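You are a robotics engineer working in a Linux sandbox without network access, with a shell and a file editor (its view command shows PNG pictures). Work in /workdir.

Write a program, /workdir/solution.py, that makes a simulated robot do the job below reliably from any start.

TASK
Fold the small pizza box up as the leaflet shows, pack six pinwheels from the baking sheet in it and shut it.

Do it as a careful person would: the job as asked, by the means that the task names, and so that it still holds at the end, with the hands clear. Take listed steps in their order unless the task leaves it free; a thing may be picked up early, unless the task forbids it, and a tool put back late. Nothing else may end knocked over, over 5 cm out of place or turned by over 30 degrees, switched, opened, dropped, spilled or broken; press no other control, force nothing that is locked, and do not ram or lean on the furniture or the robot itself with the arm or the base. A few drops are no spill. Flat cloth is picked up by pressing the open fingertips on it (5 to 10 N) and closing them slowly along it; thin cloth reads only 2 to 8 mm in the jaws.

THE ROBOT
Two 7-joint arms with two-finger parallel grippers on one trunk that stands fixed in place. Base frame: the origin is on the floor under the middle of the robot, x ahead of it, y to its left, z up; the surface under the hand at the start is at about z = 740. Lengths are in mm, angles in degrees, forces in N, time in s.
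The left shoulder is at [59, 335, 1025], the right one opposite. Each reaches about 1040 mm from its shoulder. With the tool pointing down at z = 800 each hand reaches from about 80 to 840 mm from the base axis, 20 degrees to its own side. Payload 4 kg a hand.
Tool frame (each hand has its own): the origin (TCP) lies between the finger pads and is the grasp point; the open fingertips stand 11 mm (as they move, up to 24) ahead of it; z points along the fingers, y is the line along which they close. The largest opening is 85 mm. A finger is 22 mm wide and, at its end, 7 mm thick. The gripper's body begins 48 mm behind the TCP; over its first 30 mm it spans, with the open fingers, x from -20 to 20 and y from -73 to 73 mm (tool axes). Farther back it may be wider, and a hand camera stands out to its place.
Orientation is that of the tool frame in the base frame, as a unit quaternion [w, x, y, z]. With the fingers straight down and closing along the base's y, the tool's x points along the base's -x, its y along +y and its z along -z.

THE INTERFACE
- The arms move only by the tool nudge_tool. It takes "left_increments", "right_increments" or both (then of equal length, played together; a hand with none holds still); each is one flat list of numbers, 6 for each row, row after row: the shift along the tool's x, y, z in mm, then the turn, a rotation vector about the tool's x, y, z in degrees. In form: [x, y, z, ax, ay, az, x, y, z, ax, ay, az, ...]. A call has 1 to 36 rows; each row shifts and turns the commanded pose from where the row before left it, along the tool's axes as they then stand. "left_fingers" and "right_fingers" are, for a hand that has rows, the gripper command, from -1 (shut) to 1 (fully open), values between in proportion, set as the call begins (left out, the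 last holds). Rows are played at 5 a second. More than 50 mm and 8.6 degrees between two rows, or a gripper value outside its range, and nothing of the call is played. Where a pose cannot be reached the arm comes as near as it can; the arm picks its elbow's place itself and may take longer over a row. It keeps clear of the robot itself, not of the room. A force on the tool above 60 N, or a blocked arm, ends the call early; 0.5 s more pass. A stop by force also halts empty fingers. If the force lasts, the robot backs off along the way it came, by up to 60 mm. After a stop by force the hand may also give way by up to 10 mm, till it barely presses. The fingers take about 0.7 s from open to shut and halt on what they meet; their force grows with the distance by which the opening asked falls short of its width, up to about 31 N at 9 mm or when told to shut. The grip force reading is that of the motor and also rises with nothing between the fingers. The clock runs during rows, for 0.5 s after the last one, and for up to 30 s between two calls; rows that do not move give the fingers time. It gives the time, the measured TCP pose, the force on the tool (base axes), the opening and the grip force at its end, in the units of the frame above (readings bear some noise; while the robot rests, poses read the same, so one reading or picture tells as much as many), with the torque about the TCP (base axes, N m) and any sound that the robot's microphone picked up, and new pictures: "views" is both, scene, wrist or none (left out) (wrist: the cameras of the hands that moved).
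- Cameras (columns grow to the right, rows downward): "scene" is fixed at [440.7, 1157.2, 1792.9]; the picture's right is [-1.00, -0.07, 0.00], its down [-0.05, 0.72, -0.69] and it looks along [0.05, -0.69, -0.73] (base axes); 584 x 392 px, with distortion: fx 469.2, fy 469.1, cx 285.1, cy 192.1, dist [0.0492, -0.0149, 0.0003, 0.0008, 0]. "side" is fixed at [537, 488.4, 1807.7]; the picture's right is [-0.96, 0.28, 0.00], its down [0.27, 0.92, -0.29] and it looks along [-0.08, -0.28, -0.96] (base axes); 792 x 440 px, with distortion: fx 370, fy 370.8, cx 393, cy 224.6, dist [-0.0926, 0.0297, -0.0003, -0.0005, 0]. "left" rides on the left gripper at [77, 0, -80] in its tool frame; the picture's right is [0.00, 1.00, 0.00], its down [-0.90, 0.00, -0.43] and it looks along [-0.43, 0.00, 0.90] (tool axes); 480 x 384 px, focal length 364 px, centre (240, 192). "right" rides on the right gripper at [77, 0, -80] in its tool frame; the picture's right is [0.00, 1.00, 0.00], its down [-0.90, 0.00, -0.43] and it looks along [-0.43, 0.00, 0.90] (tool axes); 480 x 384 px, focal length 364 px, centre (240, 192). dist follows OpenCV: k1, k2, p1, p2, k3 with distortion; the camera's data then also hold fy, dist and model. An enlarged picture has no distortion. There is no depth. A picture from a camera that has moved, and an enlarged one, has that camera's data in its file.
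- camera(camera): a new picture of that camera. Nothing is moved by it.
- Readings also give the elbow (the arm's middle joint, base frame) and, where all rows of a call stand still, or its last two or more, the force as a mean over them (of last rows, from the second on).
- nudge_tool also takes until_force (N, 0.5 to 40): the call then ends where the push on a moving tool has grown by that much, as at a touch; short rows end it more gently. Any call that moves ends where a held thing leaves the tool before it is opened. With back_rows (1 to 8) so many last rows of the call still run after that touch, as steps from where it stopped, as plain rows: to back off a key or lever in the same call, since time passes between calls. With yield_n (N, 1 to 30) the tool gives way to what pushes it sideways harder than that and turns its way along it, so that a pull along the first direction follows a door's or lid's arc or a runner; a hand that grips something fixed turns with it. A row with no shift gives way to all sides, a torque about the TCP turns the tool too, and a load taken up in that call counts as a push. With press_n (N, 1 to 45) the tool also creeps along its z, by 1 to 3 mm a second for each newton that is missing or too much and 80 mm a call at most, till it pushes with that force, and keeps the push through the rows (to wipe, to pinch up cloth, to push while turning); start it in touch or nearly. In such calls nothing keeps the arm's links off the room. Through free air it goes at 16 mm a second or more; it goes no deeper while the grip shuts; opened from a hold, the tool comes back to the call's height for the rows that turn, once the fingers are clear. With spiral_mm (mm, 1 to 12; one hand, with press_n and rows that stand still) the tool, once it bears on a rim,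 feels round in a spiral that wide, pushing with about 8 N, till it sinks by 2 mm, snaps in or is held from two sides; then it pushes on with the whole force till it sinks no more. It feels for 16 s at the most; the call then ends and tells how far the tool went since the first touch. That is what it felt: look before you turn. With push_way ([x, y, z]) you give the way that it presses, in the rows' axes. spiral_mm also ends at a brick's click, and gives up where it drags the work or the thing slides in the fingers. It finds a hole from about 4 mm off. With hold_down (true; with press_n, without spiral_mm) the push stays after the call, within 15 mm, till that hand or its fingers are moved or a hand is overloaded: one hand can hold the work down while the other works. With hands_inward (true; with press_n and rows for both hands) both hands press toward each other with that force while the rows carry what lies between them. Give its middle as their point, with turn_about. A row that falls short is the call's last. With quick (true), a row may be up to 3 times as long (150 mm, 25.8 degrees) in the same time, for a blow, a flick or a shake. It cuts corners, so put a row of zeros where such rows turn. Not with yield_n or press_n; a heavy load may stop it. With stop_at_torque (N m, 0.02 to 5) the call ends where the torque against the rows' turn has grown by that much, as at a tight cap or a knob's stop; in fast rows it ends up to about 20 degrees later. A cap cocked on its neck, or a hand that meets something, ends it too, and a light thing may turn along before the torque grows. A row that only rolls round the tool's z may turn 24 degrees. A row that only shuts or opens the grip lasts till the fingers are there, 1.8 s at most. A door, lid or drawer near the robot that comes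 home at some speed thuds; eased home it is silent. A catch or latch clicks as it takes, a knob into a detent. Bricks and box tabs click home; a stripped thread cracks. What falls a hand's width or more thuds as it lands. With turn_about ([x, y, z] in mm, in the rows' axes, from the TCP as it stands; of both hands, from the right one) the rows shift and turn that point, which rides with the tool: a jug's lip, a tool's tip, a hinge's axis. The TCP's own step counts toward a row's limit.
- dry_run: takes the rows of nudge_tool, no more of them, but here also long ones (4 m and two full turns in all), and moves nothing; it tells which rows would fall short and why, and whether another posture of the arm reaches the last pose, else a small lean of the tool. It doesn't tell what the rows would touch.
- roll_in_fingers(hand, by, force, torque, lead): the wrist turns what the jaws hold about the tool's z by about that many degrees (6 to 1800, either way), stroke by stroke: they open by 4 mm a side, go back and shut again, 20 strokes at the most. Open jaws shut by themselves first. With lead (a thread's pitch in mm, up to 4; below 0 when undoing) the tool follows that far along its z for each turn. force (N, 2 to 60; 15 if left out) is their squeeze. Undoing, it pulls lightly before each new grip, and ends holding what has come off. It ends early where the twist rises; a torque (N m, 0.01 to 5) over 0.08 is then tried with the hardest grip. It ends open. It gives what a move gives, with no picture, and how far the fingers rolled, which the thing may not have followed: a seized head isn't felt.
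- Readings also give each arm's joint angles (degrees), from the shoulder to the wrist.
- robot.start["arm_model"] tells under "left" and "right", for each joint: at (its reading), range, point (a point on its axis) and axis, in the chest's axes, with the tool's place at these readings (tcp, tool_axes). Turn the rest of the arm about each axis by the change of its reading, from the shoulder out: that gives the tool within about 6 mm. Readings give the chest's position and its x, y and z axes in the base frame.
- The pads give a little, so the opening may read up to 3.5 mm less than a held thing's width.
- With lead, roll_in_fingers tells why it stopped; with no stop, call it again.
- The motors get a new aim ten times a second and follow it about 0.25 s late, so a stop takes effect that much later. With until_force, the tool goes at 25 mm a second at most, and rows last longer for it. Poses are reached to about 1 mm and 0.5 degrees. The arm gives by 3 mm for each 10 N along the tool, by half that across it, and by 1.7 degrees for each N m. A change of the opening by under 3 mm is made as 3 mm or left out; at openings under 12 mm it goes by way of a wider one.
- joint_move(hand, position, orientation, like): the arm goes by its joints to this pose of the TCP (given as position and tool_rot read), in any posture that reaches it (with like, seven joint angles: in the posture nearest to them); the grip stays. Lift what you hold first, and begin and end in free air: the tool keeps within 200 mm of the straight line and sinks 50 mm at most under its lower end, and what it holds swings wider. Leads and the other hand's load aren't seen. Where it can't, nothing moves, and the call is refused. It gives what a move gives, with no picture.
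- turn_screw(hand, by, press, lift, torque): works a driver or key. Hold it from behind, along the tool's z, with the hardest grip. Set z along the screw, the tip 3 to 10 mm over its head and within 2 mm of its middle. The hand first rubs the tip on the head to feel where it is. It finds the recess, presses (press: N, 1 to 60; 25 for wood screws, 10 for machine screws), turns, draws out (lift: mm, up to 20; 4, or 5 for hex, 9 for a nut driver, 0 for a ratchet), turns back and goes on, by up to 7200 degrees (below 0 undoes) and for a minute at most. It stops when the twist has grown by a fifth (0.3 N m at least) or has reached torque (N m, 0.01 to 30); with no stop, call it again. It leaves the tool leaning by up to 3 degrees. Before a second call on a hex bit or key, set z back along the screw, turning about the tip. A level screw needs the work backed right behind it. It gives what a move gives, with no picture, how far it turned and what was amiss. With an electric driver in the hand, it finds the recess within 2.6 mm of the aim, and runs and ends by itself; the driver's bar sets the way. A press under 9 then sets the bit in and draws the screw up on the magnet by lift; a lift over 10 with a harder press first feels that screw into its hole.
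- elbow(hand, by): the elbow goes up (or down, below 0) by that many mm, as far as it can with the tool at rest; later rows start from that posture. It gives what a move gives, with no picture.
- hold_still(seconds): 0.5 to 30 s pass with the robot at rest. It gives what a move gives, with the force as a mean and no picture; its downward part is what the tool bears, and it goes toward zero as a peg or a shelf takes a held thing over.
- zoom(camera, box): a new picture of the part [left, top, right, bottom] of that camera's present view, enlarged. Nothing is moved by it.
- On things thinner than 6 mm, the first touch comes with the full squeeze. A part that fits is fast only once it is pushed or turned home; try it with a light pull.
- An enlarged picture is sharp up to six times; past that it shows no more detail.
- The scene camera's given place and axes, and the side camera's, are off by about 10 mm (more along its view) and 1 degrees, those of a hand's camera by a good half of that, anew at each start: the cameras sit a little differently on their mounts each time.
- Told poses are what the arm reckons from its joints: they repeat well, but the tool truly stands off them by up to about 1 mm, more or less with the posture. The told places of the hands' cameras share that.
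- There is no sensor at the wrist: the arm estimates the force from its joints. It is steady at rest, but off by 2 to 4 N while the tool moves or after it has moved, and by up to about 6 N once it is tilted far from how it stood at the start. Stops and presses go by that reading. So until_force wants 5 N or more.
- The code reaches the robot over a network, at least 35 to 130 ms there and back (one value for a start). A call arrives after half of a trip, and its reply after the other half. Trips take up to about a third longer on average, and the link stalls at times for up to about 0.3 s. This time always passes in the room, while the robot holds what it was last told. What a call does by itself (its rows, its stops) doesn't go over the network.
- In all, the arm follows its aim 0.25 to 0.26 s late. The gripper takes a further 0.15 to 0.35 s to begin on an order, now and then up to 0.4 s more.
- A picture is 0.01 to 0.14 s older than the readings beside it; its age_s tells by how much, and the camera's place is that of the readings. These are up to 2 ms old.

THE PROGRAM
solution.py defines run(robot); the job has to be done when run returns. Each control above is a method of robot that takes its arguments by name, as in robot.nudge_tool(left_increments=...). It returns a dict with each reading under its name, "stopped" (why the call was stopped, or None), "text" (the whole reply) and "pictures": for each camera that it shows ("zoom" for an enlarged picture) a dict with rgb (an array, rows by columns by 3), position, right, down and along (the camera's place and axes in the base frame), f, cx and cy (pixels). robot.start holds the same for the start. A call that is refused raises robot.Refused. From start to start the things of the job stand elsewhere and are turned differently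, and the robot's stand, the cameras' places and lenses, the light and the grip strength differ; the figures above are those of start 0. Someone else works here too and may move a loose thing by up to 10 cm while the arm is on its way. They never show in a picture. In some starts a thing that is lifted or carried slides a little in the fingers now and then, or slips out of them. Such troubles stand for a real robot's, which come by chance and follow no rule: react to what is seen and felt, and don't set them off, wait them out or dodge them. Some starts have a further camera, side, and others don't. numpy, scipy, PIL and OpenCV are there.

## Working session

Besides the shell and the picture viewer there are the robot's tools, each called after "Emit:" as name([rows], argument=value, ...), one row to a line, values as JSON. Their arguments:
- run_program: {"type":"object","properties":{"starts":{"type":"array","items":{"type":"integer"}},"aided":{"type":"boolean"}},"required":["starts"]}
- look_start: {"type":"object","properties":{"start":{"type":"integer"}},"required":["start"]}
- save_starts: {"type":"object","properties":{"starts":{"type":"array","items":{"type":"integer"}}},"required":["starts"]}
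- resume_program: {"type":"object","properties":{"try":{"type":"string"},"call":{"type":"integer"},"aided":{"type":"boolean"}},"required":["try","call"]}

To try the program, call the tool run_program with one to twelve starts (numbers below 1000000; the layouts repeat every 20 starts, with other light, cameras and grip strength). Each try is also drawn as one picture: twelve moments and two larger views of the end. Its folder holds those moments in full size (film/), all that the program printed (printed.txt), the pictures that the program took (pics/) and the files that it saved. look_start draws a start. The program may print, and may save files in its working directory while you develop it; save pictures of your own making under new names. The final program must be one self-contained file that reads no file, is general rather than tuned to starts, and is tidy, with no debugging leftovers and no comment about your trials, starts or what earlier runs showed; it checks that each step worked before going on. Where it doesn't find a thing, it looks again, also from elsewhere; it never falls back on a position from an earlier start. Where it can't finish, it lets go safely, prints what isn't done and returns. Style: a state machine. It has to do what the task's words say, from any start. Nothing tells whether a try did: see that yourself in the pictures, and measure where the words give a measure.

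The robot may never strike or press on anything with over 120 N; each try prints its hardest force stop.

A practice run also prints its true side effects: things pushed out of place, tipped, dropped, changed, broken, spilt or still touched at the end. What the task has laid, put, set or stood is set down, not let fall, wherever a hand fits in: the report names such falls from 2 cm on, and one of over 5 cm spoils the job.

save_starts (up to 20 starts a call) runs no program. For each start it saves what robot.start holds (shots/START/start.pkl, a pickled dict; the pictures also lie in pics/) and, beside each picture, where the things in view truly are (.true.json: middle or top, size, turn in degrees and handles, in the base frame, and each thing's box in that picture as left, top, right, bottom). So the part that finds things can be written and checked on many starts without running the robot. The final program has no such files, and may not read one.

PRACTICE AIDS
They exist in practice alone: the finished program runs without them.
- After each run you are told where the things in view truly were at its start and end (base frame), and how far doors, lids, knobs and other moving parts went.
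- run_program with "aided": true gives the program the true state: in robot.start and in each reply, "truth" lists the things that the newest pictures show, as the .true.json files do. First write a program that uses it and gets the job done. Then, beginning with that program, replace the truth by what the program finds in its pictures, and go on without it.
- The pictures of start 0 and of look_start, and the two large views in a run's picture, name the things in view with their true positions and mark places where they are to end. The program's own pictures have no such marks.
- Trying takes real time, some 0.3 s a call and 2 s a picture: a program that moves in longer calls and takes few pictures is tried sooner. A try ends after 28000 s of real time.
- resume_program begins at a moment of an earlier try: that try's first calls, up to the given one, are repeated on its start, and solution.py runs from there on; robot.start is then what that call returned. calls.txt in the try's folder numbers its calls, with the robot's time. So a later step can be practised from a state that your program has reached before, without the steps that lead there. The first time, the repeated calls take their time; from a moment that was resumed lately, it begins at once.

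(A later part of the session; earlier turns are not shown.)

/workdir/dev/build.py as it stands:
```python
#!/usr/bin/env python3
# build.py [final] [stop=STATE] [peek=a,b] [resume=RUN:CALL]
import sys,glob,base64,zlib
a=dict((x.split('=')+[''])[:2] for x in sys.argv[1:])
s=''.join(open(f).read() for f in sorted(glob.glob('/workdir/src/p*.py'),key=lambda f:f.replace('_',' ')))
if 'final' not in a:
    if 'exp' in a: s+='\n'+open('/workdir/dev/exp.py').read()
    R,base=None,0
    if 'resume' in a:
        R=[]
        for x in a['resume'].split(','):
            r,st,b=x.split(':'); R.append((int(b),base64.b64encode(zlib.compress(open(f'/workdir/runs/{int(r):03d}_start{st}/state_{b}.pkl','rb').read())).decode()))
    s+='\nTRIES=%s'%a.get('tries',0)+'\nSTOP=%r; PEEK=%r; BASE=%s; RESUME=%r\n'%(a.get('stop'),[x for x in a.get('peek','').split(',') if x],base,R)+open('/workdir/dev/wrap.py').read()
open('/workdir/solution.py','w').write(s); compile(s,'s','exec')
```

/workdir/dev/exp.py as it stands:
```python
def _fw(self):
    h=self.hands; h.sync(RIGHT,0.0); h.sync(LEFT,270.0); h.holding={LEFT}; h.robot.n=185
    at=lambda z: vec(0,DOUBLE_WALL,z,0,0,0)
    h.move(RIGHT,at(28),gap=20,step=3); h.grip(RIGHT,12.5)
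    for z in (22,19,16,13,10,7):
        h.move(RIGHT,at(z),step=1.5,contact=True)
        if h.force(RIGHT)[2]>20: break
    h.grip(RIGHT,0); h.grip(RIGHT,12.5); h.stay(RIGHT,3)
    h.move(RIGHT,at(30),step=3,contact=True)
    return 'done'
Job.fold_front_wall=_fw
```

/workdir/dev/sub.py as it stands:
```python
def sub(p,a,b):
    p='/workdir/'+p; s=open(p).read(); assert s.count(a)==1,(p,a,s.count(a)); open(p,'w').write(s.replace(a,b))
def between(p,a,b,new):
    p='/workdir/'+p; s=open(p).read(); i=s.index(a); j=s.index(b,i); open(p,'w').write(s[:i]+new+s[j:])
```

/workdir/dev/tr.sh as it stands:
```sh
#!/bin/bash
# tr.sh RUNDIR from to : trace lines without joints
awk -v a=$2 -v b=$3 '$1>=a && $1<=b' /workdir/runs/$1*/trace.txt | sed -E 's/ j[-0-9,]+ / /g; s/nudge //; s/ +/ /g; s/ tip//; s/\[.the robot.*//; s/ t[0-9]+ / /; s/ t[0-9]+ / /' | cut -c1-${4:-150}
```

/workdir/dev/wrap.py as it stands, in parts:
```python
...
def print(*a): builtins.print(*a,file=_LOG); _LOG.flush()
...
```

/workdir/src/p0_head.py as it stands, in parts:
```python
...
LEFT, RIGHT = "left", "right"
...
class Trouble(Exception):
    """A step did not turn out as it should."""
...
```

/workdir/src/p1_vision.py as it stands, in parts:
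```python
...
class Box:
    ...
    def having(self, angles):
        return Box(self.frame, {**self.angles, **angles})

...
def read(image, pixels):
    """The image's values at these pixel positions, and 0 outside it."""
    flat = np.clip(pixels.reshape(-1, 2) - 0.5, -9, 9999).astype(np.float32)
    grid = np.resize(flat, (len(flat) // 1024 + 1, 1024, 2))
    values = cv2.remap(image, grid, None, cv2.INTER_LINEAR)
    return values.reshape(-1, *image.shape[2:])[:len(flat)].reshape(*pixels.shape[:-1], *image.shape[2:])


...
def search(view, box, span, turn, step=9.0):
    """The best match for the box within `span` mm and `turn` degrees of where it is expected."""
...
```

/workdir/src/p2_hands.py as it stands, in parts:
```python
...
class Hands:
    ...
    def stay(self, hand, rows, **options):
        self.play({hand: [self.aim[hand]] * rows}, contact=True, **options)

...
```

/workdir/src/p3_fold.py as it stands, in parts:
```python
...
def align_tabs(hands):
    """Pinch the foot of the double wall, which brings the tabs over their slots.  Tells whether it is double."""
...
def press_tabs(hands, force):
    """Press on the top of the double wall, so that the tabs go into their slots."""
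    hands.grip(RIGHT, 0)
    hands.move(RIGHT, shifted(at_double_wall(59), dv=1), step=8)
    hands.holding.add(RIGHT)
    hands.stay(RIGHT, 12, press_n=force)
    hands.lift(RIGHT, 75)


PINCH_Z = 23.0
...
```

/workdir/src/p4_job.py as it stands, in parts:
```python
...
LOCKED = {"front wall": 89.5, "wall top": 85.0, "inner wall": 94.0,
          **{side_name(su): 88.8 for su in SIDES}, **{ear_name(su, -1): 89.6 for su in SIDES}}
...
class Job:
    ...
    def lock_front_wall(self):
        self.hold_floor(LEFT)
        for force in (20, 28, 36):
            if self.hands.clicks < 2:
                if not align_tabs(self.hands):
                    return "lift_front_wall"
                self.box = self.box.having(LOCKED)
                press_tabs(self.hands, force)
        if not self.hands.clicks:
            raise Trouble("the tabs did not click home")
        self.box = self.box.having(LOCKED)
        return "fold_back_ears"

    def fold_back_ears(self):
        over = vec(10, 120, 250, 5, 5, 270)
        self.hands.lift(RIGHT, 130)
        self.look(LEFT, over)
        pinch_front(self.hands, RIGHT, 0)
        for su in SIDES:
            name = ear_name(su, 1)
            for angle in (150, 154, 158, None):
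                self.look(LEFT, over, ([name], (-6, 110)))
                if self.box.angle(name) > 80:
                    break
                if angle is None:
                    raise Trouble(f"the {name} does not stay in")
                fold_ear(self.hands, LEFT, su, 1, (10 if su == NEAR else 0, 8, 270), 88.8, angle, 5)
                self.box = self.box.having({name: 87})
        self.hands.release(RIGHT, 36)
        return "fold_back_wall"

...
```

Emit:
run_program(starts=[3,11], aided=true)

```text
start 3: the program ran to its end; ended at 985 s after 569 calls; force stops 0; side effects: none; picture: runs/071_start3/film.png
truly, at the start (base frame, mm): small pizza box middle [400.0, 273.0, 741.0], turned 16.0 degrees; pinwheel middle [489.0, -175.0, 755.0], turned 118.0 degrees; small pizza box inside top [399.0, 275.0, 743.0], turned 16.0 degrees; pinwheel middle [465.0, -99.0, 755.0], turned 8.0 degrees; pinwheel middle [442.0, -22.0, 755.0], turned 115.0 degrees; pinwheel middle [414.0, -198.0, 755.0], turned 62.0 degrees; pinwheel middle [367.0, -45.0, 755.0], turned -3.0 degrees; pinwheel middle [391.0, -122.0, 755.0], turned -159.0 degrees; small pizza box right front ear middle [551.0, 183.0, 741.0], turned to -0.0 degrees (shut 90.0, open 0.0); baking sheet middle [428.0, -110.0, 744.0], turned 17.0 degrees; small pizza box right side middle [516.0, 306.0, 741.0], turned to 0.0 degrees (shut 90.0, open 0.0); small pizza box front wall middle [434.0, 152.0, 741.0], turned to -0.0 degrees (shut 90.0, open 0.0); small pizza box wall top middle [441.0, 125.0, 741.0], turned to -0.0 degrees (shut 90.0, open 0.0); small pizza box inner wall middle [449.0, 99.0, 741.0], turned to 0.0 degrees (shut 90.0, open 0.0); pizza box leaflet middle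 [766.0, 277.0, 873.0], turned -71.0 degrees; small pizza box left front ear middle [318.0, 118.0, 741.0], turned to -0.0 degrees (shut 90.0, open 0.0)
truly, at the end (base frame, mm): small pizza box middle [427.0, 152.0, 741.0], turned 6.0 degrees; pinwheel middle [477.0, 195.0, 754.0], turned 115.0 degrees; small pizza box inside top [427.0, 154.0, 743.0], turned 6.0 degrees; pinwheel middle [422.0, 189.0, 754.0], turned -3.0 degrees; pinwheel middle [366.0, 183.0, 754.0], turned 7.0 degrees; pinwheel middle [485.0, 127.0, 754.0], turned -158.0 degrees; pinwheel middle [427.0, 122.0, 754.0], turned 118.0 degrees; pinwheel middle [376.0, 115.0, 754.0], turned 62.0 degrees; baking sheet middle [428.0, -110.0, 744.0], turned 17.0 degrees; small pizza box wall top middle [438.0, 54.0, 791.0], turned to 81.0 degrees (shut 90.0, open 0.0); small pizza box front wall middle [439.0, 51.0, 766.0], turned to 89.5 degrees (shut 90.0, open 0.0); small pizza box inner wall middle [438.0, 58.0, 767.0], turned to 98.0 degrees (shut 90.0, open 0.0); small pizza box left front ear middle [371.0, 47.0, 766.0], turned to 89.6 degrees (shut 90.0, open 0.0); small pizza box lid flap middle [437.0, 61.0, 765.0], turned to 88.8 degrees (shut 90.0, open 0.0); small pizza box right front ear middle [505.0, 62.0, 766.0], turned to 89.6 degrees (shut 90.0, open 0.0); small pizza box back wall middle [416.0, 253.0, 766.0], turned to 90.0 degrees (shut 90.0, open 0.0)
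truly, parts that move: small pizza box right front ear turns from 90 (shut) to 0 (open) degrees: -0 at the start, -14 to 135.2 on the way, 89.6 at the end; small pizza box right side turns from 90 (shut) to 0 (open) degrees: 0 at the start, 0 to 141.3 on the way, 88.8 at the end; small pizza box front wall turns from 90 (shut) to 0 (open) degrees: -0 at the start, -0.1 to 90.6 on the way, 89.5 at the end; small pizza box wall top turns from 90 (shut) to 0 (open) degrees: -0 at the start, -0 to 98.6 on the way, 81 at the end; small pizza box inner wall turns from 90 (shut) to 0 (open) degrees: 0 at the start, -0.3 to 119.4 on the way, 98 at the end; small pizza box left front ear turns from 90 (shut) to 0 (open) degrees: -0 at the start, -14.4 to 136.8 on the way, 89.6 at the end; small pizza box right back ear turns from 90 (shut) to 0 (open) degrees: 0 at the start, -14 to 148.9 on the way, 89.6 at the end; small pizza box left side turns from 90 (shut) to 0 (open) degrees: 0 at the start, 0 to 141.5 on the way, 89.3 at the end

start 11: the program ran to its end; ended at 1028 s after 575 calls; force stops 0; side effects: none; picture: runs/071_start11/film.png
truly, at the start (base frame, mm): small pizza box middle [442.0, 171.0, 741.0], turned 20.0 degrees; pinwheel middle [473.0, -279.0, 755.0], turned -80.0 degrees; small pizza box inside top [441.0, 173.0, 743.0], turned 20.0 degrees; pinwheel middle [522.0, -179.0, 755.0], turned -91.0 degrees; pinwheel middle [548.0, -252.0, 755.0], turned 27.0 degrees; pinwheel middle [397.0, -305.0, 755.0], turned 30.0 degrees; pinwheel middle [371.0, -232.0, 755.0], turned -26.0 degrees; pinwheel middle [447.0, -205.0, 755.0], turned 113.0 degrees; pizza box leaflet middle [731.0, 160.0, 873.0], turned -95.0 degrees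; small pizza box right side middle [555.0, 213.0, 741.0], turned to 0.0 degrees (shut 90.0, open 0.0); small pizza box right front ear middle [600.0, 94.0, 741.0], turned to -0.0 degrees (shut 90.0, open 0.0); small pizza box front wall middle [486.0, 53.0, 741.0], turned to -0.0 degrees (shut 90.0, open 0.0); small pizza box wall top middle [496.0, 27.0, 741.0], turned to -0.0 degrees (shut 90.0, open 0.0); small pizza box inner wall middle [505.0, 1.0, 741.0], turned to 0.0 degrees (shut 90.0, open 0.0); small pizza box right back ear middle [511.0, 331.0, 741.0], turned to 0.0 degrees (shut 90.0, open 0.0); small pizza box left front ear middle [373.0, 9.0, 741.0], turned to -0.0 degrees (shut 90.0, open 0.0)
truly, at the end (base frame, mm): small pizza box middle [425.0, 122.0, 741.0], turned 2.0 degrees; pinwheel middle [480.0, 165.0, 754.0], turned -91.0 degrees; small pizza box inside top [425.0, 124.0, 743.0], turned 2.0 degrees; pinwheel middle [421.0, 163.0, 754.0], turned 113.0 degrees; pinwheel middle [369.0, 162.0, 754.0], turned -25.0 degrees; pinwheel middle [482.0, 97.0, 754.0], turned 28.0 degrees; pinwheel middle [425.0, 96.0, 754.0], turned -79.0 degrees; pinwheel middle [370.0, 94.0, 754.0], turned 30.0 degrees; baking sheet middle [460.0, -242.0, 744.0], turned -71.0 degrees; small pizza box wall top middle [429.0, 24.0, 791.0], turned to 84.9 degrees (shut 90.0, open 0.0); small pizza box front wall middle [429.0, 20.0, 766.0], turned to 89.4 degrees (shut 90.0, open 0.0); small pizza box inner wall middle [429.0, 27.0, 767.0], turned to 94.2 degrees (shut 90.0, open 0.0); small pizza box left front ear middle [362.0, 21.0, 766.0], turned to 89.6 degrees (shut 90.0, open 0.0); small pizza box lid flap middle [429.0, 31.0, 765.0], turned to 89.0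 degrees (shut 90.0, open 0.0); small pizza box right front ear middle [497.0, 26.0, 766.0], turned to 89.6 degrees (shut 90.0, open 0.0); small pizza box back wall middle [421.0, 223.0, 766.0], turned to 90.2 degrees (shut 90.0, open 0.0)
truly, parts that move: small pizza box right side turns from 90 (shut) to 0 (open) degrees: 0 at the start, 0 to 141.3 on the way, 88.9 at the end; small pizza box right front ear turns from 90 (shut) to 0 (open) degrees: -0 at the start, -14.1 to 134.8 on the way, 89.6 at the end; small pizza box front wall turns from 90 (shut) to 0 (open) degrees: -0 at the start, -0.1 to 90.6 on the way, 89.4 at the end; small pizza box wall top turns from 90 (shut) to 0 (open) degrees: -0 at the start, -0 to 99.7 on the way, 84.9 at the end; small pizza box inner wall turns from 90 (shut) to 0 (open) degrees: 0 at the start, -0.2 to 113 on the way, 94.2 at the end; small pizza box right back ear turns from 90 (shut) to 0 (open) degrees: 0 at the start, -14.1 to 144.4 on the way, 89.7 at the end; small pizza box left front ear turns from 90 (shut) to 0 (open) degrees: -0 at the start, -13.5 to 138.9 on the way, 89.6 at the end; small pizza box back wall turns from 90 (shut) to 0 (open) degrees: -0 at the start, -0 to 90.5 on the way, 90.2 at the end
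```

```bash
cd /workdir && for r in 071_start3 069_start8 068_start2; do c=$(grep -o "== lock_front_wall call [0-9]*" runs/$r/log.txt | tail -1 | awk '{print $4}'); echo "# $r $c"; grep heard runs/$r/log.txt | tr '\n' ' '; echo; awk -v c=$c '$1>c' runs/$r/trace.txt | python3 -c "
import sys,re
last=None
for l in sys.stdin:
    m=re.search(r'WT=(\d+)',l)
    if m and m.group(1)!=last: last=m.group(1); print(l.split()[0]+':'+last,end=' ')
print()"; done;  c=$(grep -o "== lock_front_wall call [0-9]*" runs/071_start3/log.txt | tail -1 | awk '{print $4}'); dev/tr.sh 071_start3 $((c+1)) $((c+9)) 200 | sed -E 's/box [-0-9,]+ y[-0-9]+//; s/ (NS|NFE|FS|NBE|FBE|FFE)=[-0-9]+//g' | cut -c1-100
```

```text
# 071_start3 219
  heard 227 click, click 
220:72 221:75 222:70 223:74 225:75 227:81 270:82 274:81 283:82 303:81 
# 069_start8 254
  heard 262 click, click 
255:76 257:70 258:73 259:74 260:75 262:84 309:83 
# 068_start2 220
  heard 223 click, click 
221:78 223:80 228:90 263:89 271:90 275:89 276:88 284:89 330:88 
220 r -0.1 -98.2 22.4 F 0 3 2 g22.4 f2 e1  WT=72 IW=95 FW=89 
221 r 0.3 -96.9 9.1 F -0 3 4 g22.8 f2 e2  IW=95 FW=89 WT=75 
222 r 0.3 -97.8 9.6 F -1 1 5 g9.2 f44 e2  IW=110 FW=90 WT=70 
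223 r 0.4 -97.7 9.6 F -1 -1 -0 g22.0 f0 e2  IW=105 FW=90 WT=74 
224 r -0.1 -99.5 73.6 F -0 1 0 g22.0 f0 e2  WT=74 IW=104 FW=90 
225 r 0.5 -98.9 72.8 F -0 -0 -0 g0.0 f35 e2  WT=75 IW=104 FW=90 
226 r -0.3 -98.5 56.7 F -1 -0 2 g0.0 f35 e3  WT=75 IW=104 FW=90 
227 r 0.6 -97.4 51.8 F -4 -4 19 g0.0 f34 e7  WT=81 IW=98 FW=91 ['heard: click, click']
228 r -0.1 -98.1 100.2 F 1 -2 1 g0.0 f35 e19  WT=81 IW=98 FW=90 
```

```bash
cd /workdir && python3 - <<'E'
exec(open('/workdir/dev/sub.py').read())
between('src/p4_job.py','        for force in (20, 28, 36):','    def fold_back_ears','''        for force in (20, 28, 36):
            if not align_tabs(self.hands):
                return "lift_front_wall"
            self.box = self.box.having(LOCKED)
            press_tabs(self.hands, force)
            if self.hands.clicks >= 2:
                break
        if not self.hands.clicks:
            raise Trouble("the tabs did not click home")
        return "fold_back_ears"

''')
sub('src/p3_fold.py','''    """Press on the top of the double wall, so that the tabs go into their slots."""''','''    """Press on the top of the double wall, so that the tabs go into their slots, and harder once they have clicked."""''')
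sub('src/p3_fold.py','''    hands.stay(RIGHT, 12, press_n=force)
''','''    hands.stay(RIGHT, 12, press_n=force)
    if hands.clicks >= 2:
        hands.stay(RIGHT, 12, press_n=34)
''')
E
python3 dev/build.py tries=3
cat > dev/sum.sh <<'E'
#!/bin/bash
# sum.sh RUN: one or two lines per start
for d in /workdir/runs/$1_*; do echo "# $(basename $d) $(grep -c '^==' $d/log.txt) states, $(tail -1 $d/log.txt) $(grep -q 'The box is folded' $d/log.txt && echo OK || echo FAIL) $(grep -o 'shut 0.*' $d/log.txt | tail -1 | sed -E 's/shut (....).*LID/\1 LID/')"; grep -E "^[a-z_ ]*: |Trace|Error|Not done|thud|crack" $d/log.txt | cut -c1-130; grep -o -E " (-h|f[0-9]+\.[0-9])" $d/log.txt | tr -d '\n'; done
E
chmod +x dev/sum.sh; dev/sum.sh 071
```

```text
# 071_start11 15 states, end call 575 t1028 real1411 OK 0.74 LID=90/91
 f5.7 f6.1# 071_start3 15 states, end call 569 t985 real1377 OK 0.61 LID=90/92
```

Emit:
run_program(starts=[21,30,33,34,36,37,38,39], aided=true)

```text
start 21: the program ran to its end; ended at 985 s after 557 calls; force stops 0; side effects: none; picture: runs/072_start21/film.png
truly, at the start (base frame, mm): small pizza box middle [393.0, 225.0, 741.0], turned -10.0 degrees; pinwheel middle [458.0, -251.0, 755.0], turned 144.0 degrees; small pizza box inside top [394.0, 226.0, 743.0], turned -10.0 degrees; pinwheel middle [501.0, -97.0, 755.0], turned -151.0 degrees; pinwheel middle [404.0, -153.0, 755.0], turned 155.0 degrees; pinwheel middle [480.0, -174.0, 755.0], turned -12.0 degrees; pinwheel middle [426.0, -76.0, 755.0], turned -95.0 degrees; pinwheel middle [383.0, -230.0, 755.0], turned -98.0 degrees; pizza box leaflet middle [698.0, 222.0, 873.0], turned -94.0 degrees; small pizza box right side middle [513.0, 203.0, 741.0], turned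 to 0.0 degrees (shut 90.0, open 0.0); baking sheet middle [442.0, -163.0, 744.0], turned 164.0 degrees; small pizza box right back ear middle [535.0, 327.0, 741.0], turned to 0.0 degrees (shut 90.0, open 0.0); small pizza box right front ear middle [490.0, 78.0, 741.0], turned to -0.0 degrees (shut 90.0, open 0.0); small pizza box back wall middle [416.0, 349.0, 741.0], turned to -0.0 degrees (shut 90.0, open 0.0); small pizza box front wall middle [371.0, 100.0, 741.0], turned to -0.0 degrees (shut 90.0, open 0.0); small pizza box wall top middle [366.0, 73.0, 741.0], turned to -0.0 degrees (shut 90.0, open 0.0)
truly, at the end (base frame, mm): small pizza box middle [407.0, 127.0, 741.0], turned -2.0 degrees; pinwheel middle [462.0, 162.0, 754.0], turned -95.0 degrees; small pizza box inside top [407.0, 128.0, 743.0], turned -2.0 degrees; pinwheel middle [406.0, 165.0, 754.0], turned -152.0 degrees; pinwheel middle [352.0, 166.0, 754.0], turned 154.0 degrees; pinwheel middle [459.0, 92.0, 754.0], turned -11.0 degrees; pinwheel middle [404.0, 96.0, 754.0], turned -98.0 degrees; pinwheel middle [350.0, 97.0, 754.0], turned 144.0 degrees; baking sheet middle [442.0, -163.0, 744.0], turned 164.0 degrees; small pizza box wall top middle [403.0, 28.0, 791.0], turned to 86.5 degrees (shut 90.0, open 0.0); small pizza box front wall middle [403.0, 25.0, 766.0], turned to 89.4 degrees (shut 90.0, open 0.0); small pizza box inner wall middle [404.0, 32.0, 767.0], turned to 92.7 degrees (shut 90.0, open 0.0); small pizza box left front ear middle [336.0, 31.0, 766.0], turned to 89.6 degrees (shut 90.0, open 0.0); small pizza box lid flap middle [404.0, 35.0, 764.0], turned to 88.3 degrees (shut 90.0, open 0.0); small pizza box right front ear middle [471.0, 26.0, 766.0], turned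 to 89.6 degrees (shut 90.0, open 0.0); small pizza box back wall middle [411.0, 228.0, 766.0], turned to 90.1 degrees (shut 90.0, open 0.0)
truly, parts that move: small pizza box right side turns from 90 (shut) to 0 (open) degrees: 0 at the start, 0 to 140.6 on the way, 89.3 at the end; small pizza box right back ear turns from 90 (shut) to 0 (open) degrees: 0 at the start, -12.6 to 147.9 on the way, 89.6 at the end; small pizza box right front ear turns from 90 (shut) to 0 (open) degrees: -0 at the start, -12.6 to 135.8 on the way, 89.6 at the end; small pizza box back wall turns from 90 (shut) to 0 (open) degrees: -0 at the start, -0 to 90.5 on the way, 90.1 at the end; small pizza box front wall turns from 90 (shut) to 0 (open) degrees: -0 at the start, -0.1 to 90.6 on the way, 89.4 at the end; small pizza box wall top turns from 90 (shut) to 0 (open) degrees: -0 at the start, -0 to 99 on the way, 86.5 at the end; small pizza box inner wall turns from 90 (shut) to 0 (open) degrees: 0 at the start, -0.3 to 118.2 on the way, 92.7 at the end; small pizza box left front ear turns from 90 (shut) to 0 (open) degrees: -0 at the start, -16.6 to 135.6 on the way, 89.6 at the end

start 30: the program ran to its end; ended at 1072 s after 586 calls; force stops 0; side effects: none; picture: runs/072_start30/film.png
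truly, at the start (base frame, mm): small pizza box middle [487.0, 183.0, 741.0], turned 28.0 degrees; pinwheel middle [350.0, -148.0, 755.0], turned 4.0 degrees; small pizza box inside top [486.0, 184.0, 743.0], turned 28.0 degrees; pinwheel middle [416.0, -294.0, 755.0], turned 69.0 degrees; pinwheel middle [454.0, -189.0, 755.0], turned 15.0 degrees; pinwheel middle [421.0, -116.0, 755.0], turned 122.0 degrees; pinwheel middle [487.0, -262.0, 755.0], turned 125.0 degrees; pinwheel middle [383.0, -221.0, 755.0], turned -152.0 degrees; small pizza box left front ear middle [441.0, 13.0, 741.0], turned to -0.0 degrees (shut 90.0, open 0.0); small pizza box left side middle [380.0, 125.0, 741.0], turned to 0.0 degrees (shut 90.0, open 0.0); small pizza box front wall middle [547.0, 72.0, 741.0], turned to -0.0 degrees (shut 90.0, open 0.0); small pizza box wall top middle [560.0, 47.0, 741.0], turned to -0.0 degrees (shut 90.0, open 0.0); baking sheet middle [418.0, -205.0, 744.0], turned 24.0 degrees; small pizza box inner wall middle [573.0, 23.0, 741.0], turned to 0.0 degrees (shut 90.0, open 0.0); small pizza box left back ear middle [320.0, 236.0, 741.0], turned to 0.0 degrees (shut 90.0, open 0.0); small pizza box right front ear middle [654.0, 128.0, 741.0], turned to -0.0 degrees (shut 90.0, open 0.0)
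truly, at the end (base frame, mm): small pizza box middle [450.0, 116.0, 741.0], turned 1.0 degrees; pinwheel middle [504.0, 156.0, 754.0], turned 122.0 degrees; small pizza box inside top [450.0, 118.0, 743.0], turned 1.0 degrees; pinwheel middle [448.0, 155.0, 754.0], turned 3.0 degrees; pinwheel middle [394.0, 156.0, 754.0], turned 15.0 degrees; pinwheel middle [506.0, 88.0, 754.0], turned -152.0 degrees; pinwheel middle [449.0, 87.0, 754.0], turned 126.0 degrees; pinwheel middle [394.0, 86.0, 754.0], turned 69.0 degrees; baking sheet middle [418.0, -205.0, 744.0], turned 24.0 degrees; small pizza box wall top middle [451.0, 18.0, 791.0], turned to 87.1 degrees (shut 90.0, open 0.0); small pizza box front wall middle [451.0, 14.0, 766.0], turned to 89.4 degrees (shut 90.0, open 0.0); small pizza box left front ear middle [384.0, 17.0, 766.0], turned to 89.6 degrees (shut 90.0, open 0.0); small pizza box inner wall middle [451.0, 21.0, 767.0], turned to 92.1 degrees (shut 90.0, open 0.0); small pizza box lid flap middle [451.0, 25.0, 764.0], turned to 88.4 degrees (shut 90.0, open 0.0); small pizza box right front ear middle [519.0, 18.0, 766.0], turned to 89.6 degrees (shut 90.0, open 0.0); small pizza box back wall middle [449.0, 218.0, 766.0], turned to 90.1 degrees (shut 90.0, open 0.0)
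truly, parts that move: small pizza box left front ear turns from 90 (shut) to 0 (open) degrees: -0 at the start, -14.2 to 137.2 on the way, 89.6 at the end; small pizza box left side turns from 90 (shut) to 0 (open) degrees: 0 at the start, 0 to 141.4 on the way, 89.4 at the end; small pizza box front wall turns from 90 (shut) to 0 (open) degrees: -0 at the start, -0.1 to 90.6 on the way, 89.4 at the end; small pizza box wall top turns from 90 (shut) to 0 (open) degrees: -0 at the start, -0 to 99.9 on the way, 87.1 at the end; small pizza box inner wall turns from 90 (shut) to 0 (open) degrees: 0 at the start, 0 to 110.3 on the way, 92.1 at the end; small pizza box left back ear turns from 90 (shut) to 0 (open) degrees: 0 at the start, -14.2 to 147.9 on the way, 89.7 at the end; small pizza box right front ear turns from 90 (shut) to 0 (open) degrees: -0 at the start, -16.4 to 131.9 on the way, 89.6 at the end; small pizza box right side turns from 90 (shut) to 0 (open) degrees: 0 at the start, 0 to 142 on the way, 89.1 at the end

start 33: the program ran to its end; ended at 503 s after 246 calls; force stops 0; side effects: none; picture: runs/072_start33/film.png
truly, at the start (base frame, mm): small pizza box middle [397.0, 183.0, 741.0], turned -15.0 degrees; pinwheel middle [413.0, -204.0, 755.0], turned -120.0 degrees; small pizza box inside top [398.0, 184.0, 743.0], turned -15.0 degrees; pinwheel middle [347.0, -159.0, 755.0], turned 35.0 degrees; pinwheel middle [480.0, -249.0, 755.0], turned 101.0 degrees; pinwheel middle [391.0, -95.0, 755.0], turned 154.0 degrees; pinwheel middle [457.0, -139.0, 755.0], turned 47.0 degrees; pinwheel middle [523.0, -184.0, 755.0], turned 157.0 degrees; small pizza box right side middle [515.0, 152.0, 741.0], turned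 to 0.0 degrees (shut 90.0, open 0.0); small pizza box right back ear middle [546.0, 274.0, 741.0], turned to 0.0 degrees (shut 90.0, open 0.0); pizza box leaflet middle [768.0, 178.0, 873.0], turned -85.0 degrees; baking sheet middle [435.0, -172.0, 744.0], turned 56.0 degrees; small pizza box right front ear middle [482.0, 29.0, 741.0], turned to -0.0 degrees (shut 90.0, open 0.0); small pizza box back wall middle [429.0, 305.0, 741.0], turned to -0.0 degrees (shut 90.0, open 0.0); small pizza box front wall middle [365.0, 60.0, 741.0], turned to -0.0 degrees (shut 90.0, open 0.0); small pizza box wall top middle [358.0, 34.0, 741.0], turned to -0.0 degrees (shut 90.0, open 0.0)
truly, at the end (base frame, mm): small pizza box middle [444.0, 187.0, 742.0], turned -2.0 degrees; pinwheel middle [413.0, -204.0, 755.0], turned -120.0 degrees; small pizza box inside top [444.0, 189.0, 743.0], turned -2.0 degrees; pinwheel middle [347.0, -159.0, 755.0], turned 35.0 degrees; pinwheel middle [480.0, -249.0, 755.0], turned 101.0 degrees; pinwheel middle [391.0, -95.0, 755.0], turned 154.0 degrees; pinwheel middle [457.0, -139.0, 755.0], turned 47.0 degrees; pinwheel middle [523.0, -184.0, 755.0], turned 157.0 degrees; small pizza box inner wall middle [441.0, 81.0, 794.0], turned to 53.6 degrees (shut 90.0, open 0.0); small pizza box wall top middle [440.0, 57.0, 783.0], turned to 57.1 degrees (shut 90.0, open 0.0); small pizza box front wall middle [440.0, 71.0, 761.0], turned to 52.0 degrees (shut 90.0, open 0.0); small pizza box right front ear middle [511.0, 83.0, 769.0], turned to 82.4 degrees (shut 90.0, open 0.0); small pizza box left front ear middle [371.0, 88.0, 769.0], turned to 82.7 degrees (shut 90.0, open 0.0); small pizza box right side middle [543.0, 184.0, 766.0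], turned to 83.5 degrees (shut 90.0, open 0.0); small pizza box right back ear middle [547.0, 310.0, 766.0], turned to -0.7 degrees (shut 90.0, open 0.0); small pizza box left side middle [345.0, 190.0, 766.0], turned to 84.0 degrees (shut 90.0, open 0.0)
truly, parts that move: small pizza box right side turns from 90 (shut) to 0 (open) degrees: 0 at the start, 0 to 140.5 on the way, 83.5 at the end; small pizza box right back ear turns from 90 (shut) to 0 (open) degrees: 0 at the start, -12.4 to 0 on the way, -0.7 at the end; small pizza box right front ear turns from 90 (shut) to 0 (open) degrees: -0 at the start, -12.5 to 133.8 on the way, 82.4 at the end; small pizza box back wall turns from 90 (shut) to 0 (open) degrees: -0 at the start, -0 to -0 on the way, 0 at the end; small pizza box front wall turns from 90 (shut) to 0 (open) degrees: -0 at the start, -0 to 90.6 on the way, 52 at the end; small pizza box wall top turns from 90 (shut) to 0 (open) degrees: -0 at the start, -0 to 98.8 on the way, 57.1 at the end; small pizza box inner wall turns from 90 (shut) to 0 (open) degrees: 0 at the start, -0.2 to 93.9 on the way, 53.6 at the end; small pizza box left front ear turns from 90 (shut) to 0 (open) degrees: -0 at the start, -14 to 137 on the way, 82.7 at the end

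start 34: the program ran to its end; ended at 1054 s after 596 calls; force stops 0; side effects: none; picture: runs/072_start34/film.png
truly, at the start (base frame, mm): small pizza box middle [420.0, 247.0, 741.0], turned 2.0 degrees; pinwheel middle [505.0, -125.0, 755.0], turned 83.0 degrees; small pizza box inside top [420.0, 249.0, 743.0], turned 2.0 degrees; pinwheel middle [426.0, -109.0, 755.0], turned -57.0 degrees; pinwheel middle [568.0, -217.0, 755.0], turned -4.0 degrees; pinwheel middle [489.0, -201.0, 755.0], turned -111.0 degrees; pinwheel middle [411.0, -185.0, 755.0], turned 0.0 degrees; pinwheel middle [583.0, -140.0, 755.0], turned -122.0 degrees; small pizza box right side middle [541.0, 252.0, 741.0], turned to 0.0 degrees (shut 90.0, open 0.0); small pizza box right front ear middle [546.0, 125.0, 741.0], turned to -0.0 degrees (shut 90.0, open 0.0); small pizza box front wall middle [425.0, 121.0, 741.0], turned to -0.0 degrees (shut 90.0, open 0.0); pizza box leaflet middle [726.0, 262.0, 873.0], turned -101.0 degrees; small pizza box wall top middle [426.0, 93.0, 741.0], turned to -0.0 degrees (shut 90.0, open 0.0); small pizza box right back ear middle [535.0, 378.0, 741.0], turned to 0.0 degrees (shut 90.0, open 0.0); baking sheet middle [497.0, -163.0, 744.0], turned -101.0 degrees; small pizza box back wall middle [414.0, 373.0, 741.0], turned to -0.0 degrees (shut 90.0, open 0.0)
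truly, at the end (base frame, mm): small pizza box middle [409.0, 145.0, 741.0], turned -4.0 degrees; pinwheel middle [466.0, 183.0, 754.0], turned -56.0 degrees; small pizza box inside top [409.0, 147.0, 743.0], turned -4.0 degrees; pinwheel middle [411.0, 187.0, 754.0], turned 82.0 degrees; pinwheel middle [355.0, 191.0, 754.0], turned -122.0 degrees; pinwheel middle [460.0, 115.0, 754.0], turned -2.0 degrees; pinwheel middle [403.0, 118.0, 754.0], turned -110.0 degrees; pinwheel middle [350.0, 123.0, 754.0], turned -4.0 degrees; baking sheet middle [497.0, -163.0, 744.0], turned -101.0 degrees; small pizza box wall top middle [402.0, 47.0, 791.0], turned to 89.1 degrees (shut 90.0, open 0.0); small pizza box front wall middle [402.0, 44.0, 766.0], turned to 89.4 degrees (shut 90.0, open 0.0); small pizza box inner wall middle [402.0, 51.0, 767.0], turned to 90.1 degrees (shut 90.0, open 0.0); small pizza box left front ear middle [335.0, 52.0, 766.0], turned to 89.6 degrees (shut 90.0, open 0.0); small pizza box lid flap middle [403.0, 54.0, 764.0], turned to 88.2 degrees (shut 90.0, open 0.0); small pizza box right front ear middle [469.0, 42.0, 766.0], turned to 89.6 degrees (shut 90.0, open 0.0); small pizza box back wall middle [417.0, 247.0, 766.0], turned to 90.0 degrees (shut 90.0, open 0.0)
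truly, parts that move: small pizza box right side turns from 90 (shut) to 0 (open) degrees: 0 at the start, 0 to 142.4 on the way, 89.3 at the end; small pizza box right front ear turns from 90 (shut) to 0 (open) degrees: -0 at the start, -17.5 to 138.2 on the way, 89.6 at the end; small pizza box front wall turns from 90 (shut) to 0 (open) degrees: -0 at the start, -0 to 90.6 on the way, 89.4 at the end; small pizza box wall top turns from 90 (shut) to 0 (open) degrees: -0 at the start, -0 to 100.6 on the way, 89.1 at the end; small pizza box right back ear turns from 90 (shut) to 0 (open) degrees: 0 at the start, -17.5 to 145.4 on the way, 89.6 at the end; small pizza box back wall turns from 90 (shut) to 0 (open) degrees: -0 at the start, -0 to 90.5 on the way, 90 at the end; small pizza box inner wall turns from 90 (shut) to 0 (open) degrees: 0 at the start, -0.5 to 110.9 on the way, 90.1 at the end; small pizza box left front ear turns from 90 (shut) to 0 (open) degrees: -0 at the start, -13.6 to 136.5 on the way, 89.6 at the end

start 36: the program ran to its end; ended at 1085 s after 610 calls; force stops 0; side effects: none; picture: runs/072_start36/film.png
truly, at the start (base frame, mm): small pizza box middle [397.0, 259.0, 741.0], turned 13.0 degrees; pinwheel middle [541.0, -100.0, 755.0], turned 34.0 degrees; small pizza box inside top [396.0, 261.0, 743.0], turned 13.0 degrees; pinwheel middle [434.0, -69.0, 755.0], turned -49.0 degrees; pinwheel middle [501.0, -30.0, 755.0], turned -105.0 degrees; pinwheel middle [514.0, -208.0, 755.0], turned -52.0 degrees; pinwheel middle [474.0, -138.0, 755.0], turned -160.0 degrees; pinwheel middle [581.0, -169.0, 755.0], turned -171.0 degrees; small pizza box right front ear middle [543.0, 163.0, 741.0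], turned to -0.0 degrees (shut 90.0, open 0.0); small pizza box right side middle [515.0, 287.0, 741.0], turned to 0.0 degrees (shut 90.0, open 0.0); small pizza box front wall middle [425.0, 136.0, 741.0], turned to -0.0 degrees (shut 90.0, open 0.0); small pizza box wall top middle [431.0, 109.0, 741.0], turned to -0.0 degrees (shut 90.0, open 0.0); pizza box leaflet middle [711.0, 352.0, 873.0], turned -90.0 degrees; small pizza box inner wall middle [438.0, 83.0, 741.0], turned to 0.0 degrees (shut 90.0, open 0.0); small pizza box right back ear middle [486.0, 409.0, 741.0], turned to 0.0 degrees (shut 90.0, open 0.0); small pizza box back wall middle [368.0, 382.0, 741.0], turned to -0.0 degrees (shut 90.0, open 0.0)
truly, at the end (base frame, mm): small pizza box middle [424.0, 142.0, 741.0], turned 1.0 degrees; pinwheel middle [477.0, 181.0, 754.0], turned -105.0 degrees; small pizza box inside top [424.0, 144.0, 743.0], turned 1.0 degrees; pinwheel middle [422.0, 181.0, 754.0], turned -50.0 degrees; pinwheel middle [367.0, 180.0, 754.0], turned 34.0 degrees; pinwheel middle [478.0, 113.0, 754.0], turned -159.0 degrees; pinwheel middle [422.0, 111.0, 754.0], turned -171.0 degrees; pinwheel middle [370.0, 111.0, 754.0], turned -52.0 degrees; baking sheet middle [508.0, -119.0, 744.0], turned -150.0 degrees; small pizza box wall top middle [426.0, 44.0, 791.0], turned to 82.0 degrees (shut 90.0, open 0.0); small pizza box front wall middle [426.0, 40.0, 766.0], turned to 89.5 degrees (shut 90.0, open 0.0); small pizza box inner wall middle [426.0, 47.0, 767.0], turned to 97.1 degrees (shut 90.0, open 0.0); small pizza box left front ear middle [358.0, 42.0, 766.0], turned to 89.6 degrees (shut 90.0, open 0.0); small pizza box lid flap middle [426.0, 51.0, 765.0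], turned to 88.8 degrees (shut 90.0, open 0.0); small pizza box right front ear middle [493.0, 45.0, 766.0], turned to 89.6 degrees (shut 90.0, open 0.0); small pizza box back wall middle [422.0, 244.0, 766.0], turned to 90.0 degrees (shut 90.0, open 0.0)
truly, parts that move: small pizza box right front ear turns from 90 (shut) to 0 (open) degrees: -0 at the start, -12.1 to 137.2 on the way, 89.6 at the end; small pizza box right side turns from 90 (shut) to 0 (open) degrees: 0 at the start, 0 to 140.3 on the way, 88.8 at the end; small pizza box front wall turns from 90 (shut) to 0 (open) degrees: -0 at the start, -0.1 to 90.6 on the way, 89.5 at the end; small pizza box wall top turns from 90 (shut) to 0 (open) degrees: -0 at the start, -0 to 98.7 on the way, 82 at the end; small pizza box inner wall turns from 90 (shut) to 0 (open) degrees: 0 at the start, 0 to 110.4 on the way, 97.1 at the end; small pizza box right back ear turns from 90 (shut) to 0 (open) degrees: 0 at the start, -12.1 to 150.6 on the way, 89.6 at the end; small pizza box back wall turns from 90 (shut) to 0 (open) degrees: -0 at the start, -0 to 90.5 on the way, 90 at the end; small pizza box left front ear turns from 90 (shut) to 0 (open) degrees: -0 at the start, -13.9 to 136 on the way, 89.6 at the end

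start 37: the program ran to its end; ended at 726 s after 364 calls; force stops 0; side effects: none; picture: runs/072_start37/film.png
truly, at the start (base frame, mm): small pizza box middle [401.0, 255.0, 741.0], turned 2.0 degrees; pinwheel middle [447.0, -149.0, 755.0], turned 122.0 degrees; small pizza box inside top [401.0, 256.0, 743.0], turned 2.0 degrees; pinwheel middle [307.0, -38.0, 755.0], turned 175.0 degrees; pinwheel middle [369.0, -132.0, 755.0], turned -98.0 degrees; pinwheel middle [464.0, -73.0, 755.0], turned 179.0 degrees; pinwheel middle [291.0, -114.0, 755.0], turned 57.0 degrees; pinwheel middle [386.0, -55.0, 755.0], turned 68.0 degrees; small pizza box right side middle [522.0, 258.0, 741.0], turned to 0.0 degrees (shut 90.0, open 0.0); small pizza box right front ear middle [526.0, 131.0, 741.0], turned to -0.0 degrees (shut 90.0, open 0.0); pizza box leaflet middle [712.0, 305.0, 873.0], turned -101.0 degrees; small pizza box front wall middle [405.0, 128.0, 741.0], turned to -0.0 degrees (shut 90.0, open 0.0); small pizza box wall top middle [406.0, 100.0, 741.0], turned to -0.0 degrees (shut 90.0, open 0.0); small pizza box right back ear middle [518.0, 384.0, 741.0], turned to 0.0 degrees (shut 90.0, open 0.0); small pizza box inner wall middle [407.0, 73.0, 741.0], turned to 0.0 degrees (shut 90.0, open 0.0); small pizza box back wall middle [397.0, 381.0, 741.0], turned to -0.0 degrees (shut 90.0, open 0.0)
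truly, at the end (base frame, mm): small pizza box middle [388.0, 137.0, 741.0], turned 4.0 degrees; pinwheel middle [447.0, -149.0, 755.0], turned 122.0 degrees; small pizza box inside top [388.0, 138.0, 743.0], turned 4.0 degrees; pinwheel middle [307.0, -38.0, 755.0], turned 175.0 degrees; pinwheel middle [369.0, -132.0, 755.0], turned -98.0 degrees; pinwheel middle [464.0, -73.0, 755.0], turned 179.0 degrees; pinwheel middle [291.0, -114.0, 755.0], turned 57.0 degrees; pinwheel middle [386.0, -55.0, 755.0], turned 68.0 degrees; small pizza box lid flap middle [363.0, 466.0, 870.0], turned to 0.0 degrees (shut 90.0, open 0.0); small pizza box wall top middle [396.0, 38.0, 791.0], turned to 86.1 degrees (shut 90.0, open 0.0); small pizza box inner wall middle [395.0, 42.0, 767.0], turned to 93.0 degrees (shut 90.0, open 0.0); small pizza box front wall middle [396.0, 35.0, 766.0], turned to 89.4 degrees (shut 90.0, open 0.0); small pizza box right front ear middle [463.0, 44.0, 766.0], turned to 89.6 degrees (shut 90.0, open 0.0); small pizza box left front ear middle [328.0, 34.0, 766.0], turned to 89.6 degrees (shut 90.0, open 0.0); small pizza box lid middle [371.0, 364.0, 813.0], turned to -1.6 degrees (shut 90.0, open 0.0); small pizza box left lid wing middle [272.0, 351.0, 830.0], turned to 65.4 degrees (shut 90.0, open 0.0)
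truly, parts that move: small pizza box right side turns from 90 (shut) to 0 (open) degrees: 0 at the start, 0 to 142.8 on the way, 89.2 at the end; small pizza box right front ear turns from 90 (shut) to 0 (open) degrees: -0 at the start, -18.6 to 134.4 on the way, 89.6 at the end; small pizza box front wall turns from 90 (shut) to 0 (open) degrees: -0 at the start, -0.1 to 90.6 on the way, 89.4 at the end; small pizza box wall top turns from 90 (shut) to 0 (open) degrees: -0 at the start, -0 to 99 on the way, 86.1 at the end; small pizza box right back ear turns from 90 (shut) to 0 (open) degrees: 0 at the start, -18.6 to 149.5 on the way, 86.2 at the end; small pizza box inner wall turns from 90 (shut) to 0 (open) degrees: 0 at the start, -0.4 to 112.7 on the way, 93 at the end; small pizza box back wall turns from 90 (shut) to 0 (open) degrees: -0 at the start, -0 to 86.7 on the way, 31.3 at the end; small pizza box left front ear turns from 90 (shut) to 0 (open) degrees: -0 at the start, -17.1 to 135.3 on the way, 89.6 at the end

start 38: the program ran to its end; ended at 973 s after 556 calls; force stops 0; side effects: none; picture: runs/072_start38/film.png
truly, at the start (base frame, mm): small pizza box middle [377.0, 213.0, 741.0], turned -7.0 degrees; pinwheel middle [490.0, -216.0, 755.0], turned -122.0 degrees; small pizza box inside top [377.0, 214.0, 743.0], turned -7.0 degrees; pinwheel middle [594.0, -174.0, 755.0], turned -133.0 degrees; pinwheel middle [520.0, -144.0, 755.0], turned 71.0 degrees; pinwheel middle [564.0, -246.0, 755.0], turned -15.0 degrees; pinwheel middle [416.0, -185.0, 755.0], turned -12.0 degrees; pinwheel middle [446.0, -113.0, 755.0], turned -68.0 degrees; baking sheet middle [505.0, -180.0, 744.0], turned -113.0 degrees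; small pizza box right front ear middle [482.0, 72.0, 741.0], turned to -0.0 degrees (shut 90.0, open 0.0); small pizza box front wall middle [362.0, 87.0, 741.0], turned to -0.0 degrees (shut 90.0, open 0.0); small pizza box wall top middle [359.0, 60.0, 741.0], turned to -0.0 degrees (shut 90.0, open 0.0); small pizza box inner wall middle [355.0, 32.0, 741.0], turned to 0.0 degrees (shut 90.0, open 0.0); small pizza box right side middle [497.0, 198.0, 741.0], turned to 0.0 degrees (shut 90.0, open 0.0); small pizza box left front ear middle [242.0, 100.0, 741.0], turned to -0.0 degrees (shut 90.0, open 0.0); small pizza box left side middle [257.0, 227.0, 741.0], turned to 0.0 degrees (shut 90.0, open 0.0)
truly, at the end (base frame, mm): small pizza box middle [426.0, 112.0, 741.0], turned 0.0 degrees; pinwheel middle [480.0, 150.0, 754.0], turned -68.0 degrees; small pizza box inside top [426.0, 114.0, 743.0], turned 0.0 degrees; pinwheel middle [427.0, 152.0, 754.0], turned 71.0 degrees; pinwheel middle [372.0, 152.0, 754.0], turned -133.0 degrees; pinwheel middle [482.0, 83.0, 754.0], turned -12.0 degrees; pinwheel middle [423.0, 84.0, 754.0], turned -123.0 degrees; pinwheel middle [369.0, 84.0, 754.0], turned -15.0 degrees; baking sheet middle [505.0, -180.0, 744.0], turned -113.0 degrees; small pizza box wall top middle [426.0, 14.0, 791.0], turned to 89.3 degrees (shut 90.0, open 0.0); small pizza box front wall middle [426.0, 11.0, 766.0], turned to 89.4 degrees (shut 90.0, open 0.0); small pizza box inner wall middle [426.0, 18.0, 766.0], turned to 89.8 degrees (shut 90.0, open 0.0); small pizza box left front ear middle [359.0, 14.0, 766.0], turned to 89.6 degrees (shut 90.0, open 0.0); small pizza box lid flap middle [426.0, 21.0, 765.0], turned to 89.0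 degrees (shut 90.0, open 0.0); small pizza box right front ear middle [494.0, 14.0, 766.0], turned to 89.6 degrees (shut 90.0, open 0.0); small pizza box back wall middle [427.0, 214.0, 766.0], turned to 90.3 degrees (shut 90.0, open 0.0)
truly, parts that move: small pizza box right front ear turns from 90 (shut) to 0 (open) degrees: -0 at the start, -11 to 136 on the way, 89.6 at the end; small pizza box front wall turns from 90 (shut) to 0 (open) degrees: -0 at the start, -0.1 to 90.8 on the way, 89.4 at the end; small pizza box wall top turns from 90 (shut) to 0 (open) degrees: -0 at the start, -0 to 99.3 on the way, 89.3 at the end; small pizza box inner wall turns from 90 (shut) to 0 (open) degrees: 0 at the start, 0 to 109 on the way, 89.8 at the end; small pizza box right side turns from 90 (shut) to 0 (open) degrees: 0 at the start, 0 to 139.8 on the way, 89.2 at the end; small pizza box left front ear turns from 90 (shut) to 0 (open) degrees: -0 at the start, -17.5 to 134.7 on the way, 89.6 at the end; small pizza box left side turns from 90 (shut) to 0 (open) degrees: 0 at the start, 0 to 142.4 on the way, 89.3 at the end; small pizza box right back ear turns from 90 (shut) to 0 (open) degrees: 0 at the start, -11 to 153.6 on the way, 89.8 at the end

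start 39: the program ran to its end; ended at 1209 s after 645 calls; force stops 0; side effects: none; picture: runs/072_start39/film.png
truly, at the start (base frame, mm): small pizza box middle [440.0, 217.0, 741.0], turned -1.0 degrees; pinwheel middle [506.0, -181.0, 755.0], turned 138.0 degrees; small pizza box inside top [440.0, 219.0, 743.0], turned -1.0 degrees; pinwheel middle [501.0, -103.0, 755.0], turned -165.0 degrees; pinwheel middle [341.0, -113.0, 755.0], turned -169.0 degrees; pinwheel middle [421.0, -108.0, 755.0], turned 84.0 degrees; pinwheel middle [426.0, -186.0, 755.0], turned -82.0 degrees; pinwheel middle [346.0, -191.0, 755.0], turned 73.0 degrees; baking sheet middle [423.0, -147.0, 744.0], turned 94.0 degrees; pizza box leaflet middle [739.0, 168.0, 873.0], turned -87.0 degrees; small pizza box right side middle [561.0, 215.0, 741.0], turned to 0.0 degrees (shut 90.0, open 0.0); small pizza box right front ear middle [558.0, 88.0, 741.0], turned to -0.0 degrees (shut 90.0, open 0.0); small pizza box front wall middle [437.0, 91.0, 741.0], turned to -0.0 degrees (shut 90.0, open 0.0); small pizza box wall top middle [437.0, 63.0, 741.0], turned to -0.0 degrees (shut 90.0, open 0.0); small pizza box inner wall middle [436.0, 36.0, 741.0], turned to 0.0 degrees (shut 90.0, open 0.0); small pizza box right back ear middle [563.0, 341.0, 741.0], turned to 0.0 degrees (shut 90.0, open 0.0)
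truly, at the end (base frame, mm): small pizza box middle [440.0, 106.0, 741.0], turned -2.0 degrees; pinwheel middle [496.0, 143.0, 754.0], turned -167.0 degrees; small pizza box inside top [440.0, 108.0, 743.0], turned -2.0 degrees; pinwheel middle [441.0, 145.0, 754.0], turned 82.0 degrees; pinwheel middle [385.0, 146.0, 754.0], turned -170.0 degrees; pinwheel middle [494.0, 75.0, 754.0], turned 137.0 degrees; pinwheel middle [439.0, 75.0, 754.0], turned -83.0 degrees; pinwheel middle [384.0, 77.0, 754.0], turned 73.0 degrees; baking sheet middle [423.0, -147.0, 744.0], turned 94.0 degrees; small pizza box wall top middle [437.0, 8.0, 791.0], turned to 84.8 degrees (shut 90.0, open 0.0); small pizza box front wall middle [437.0, 4.0, 766.0], turned to 89.4 degrees (shut 90.0, open 0.0); small pizza box inner wall middle [437.0, 11.0, 767.0], turned to 94.4 degrees (shut 90.0, open 0.0); small pizza box left front ear middle [370.0, 10.0, 766.0], turned to 89.6 degrees (shut 90.0, open 0.0); small pizza box lid flap middle [437.0, 15.0, 765.0], turned to 88.9 degrees (shut 90.0, open 0.0); small pizza box right front ear middle [505.0, 6.0, 766.0], turned to 89.6 degrees (shut 90.0, open 0.0); small pizza box back wall middle [442.0, 208.0, 766.0], turned to 90.2 degrees (shut 90.0, open 0.0)
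truly, parts that move: small pizza box right side turns from 90 (shut) to 0 (open) degrees: 0 at the start, 0 to 139.8 on the way, 89.2 at the end; small pizza box right front ear turns from 90 (shut) to 0 (open) degrees: -0 at the start, -11 to 135.7 on the way, 89.6 at the end; small pizza box front wall turns from 90 (shut) to 0 (open) degrees: -0 at the start, -0 to 90.6 on the way, 89.4 at the end; small pizza box wall top turns from 90 (shut) to 0 (open) degrees: -0 at the start, -0 to 98.9 on the way, 84.8 at the end; small pizza box inner wall turns from 90 (shut) to 0 (open) degrees: 0 at the start, -0.5 to 119.2 on the way, 94.4 at the end; small pizza box right back ear turns from 90 (shut) to 0 (open) degrees: 0 at the start, -11 to 151.5 on the way, 89.7 at the end; small pizza box back wall turns from 90 (shut) to 0 (open) degrees: -0 at the start, -0 to 90.5 on the way, 90.2 at the end; small pizza box left side turns from 90 (shut) to 0 (open) degrees: 0 at the start, 0 to 142.5 on the way, 89.3 at the end
```

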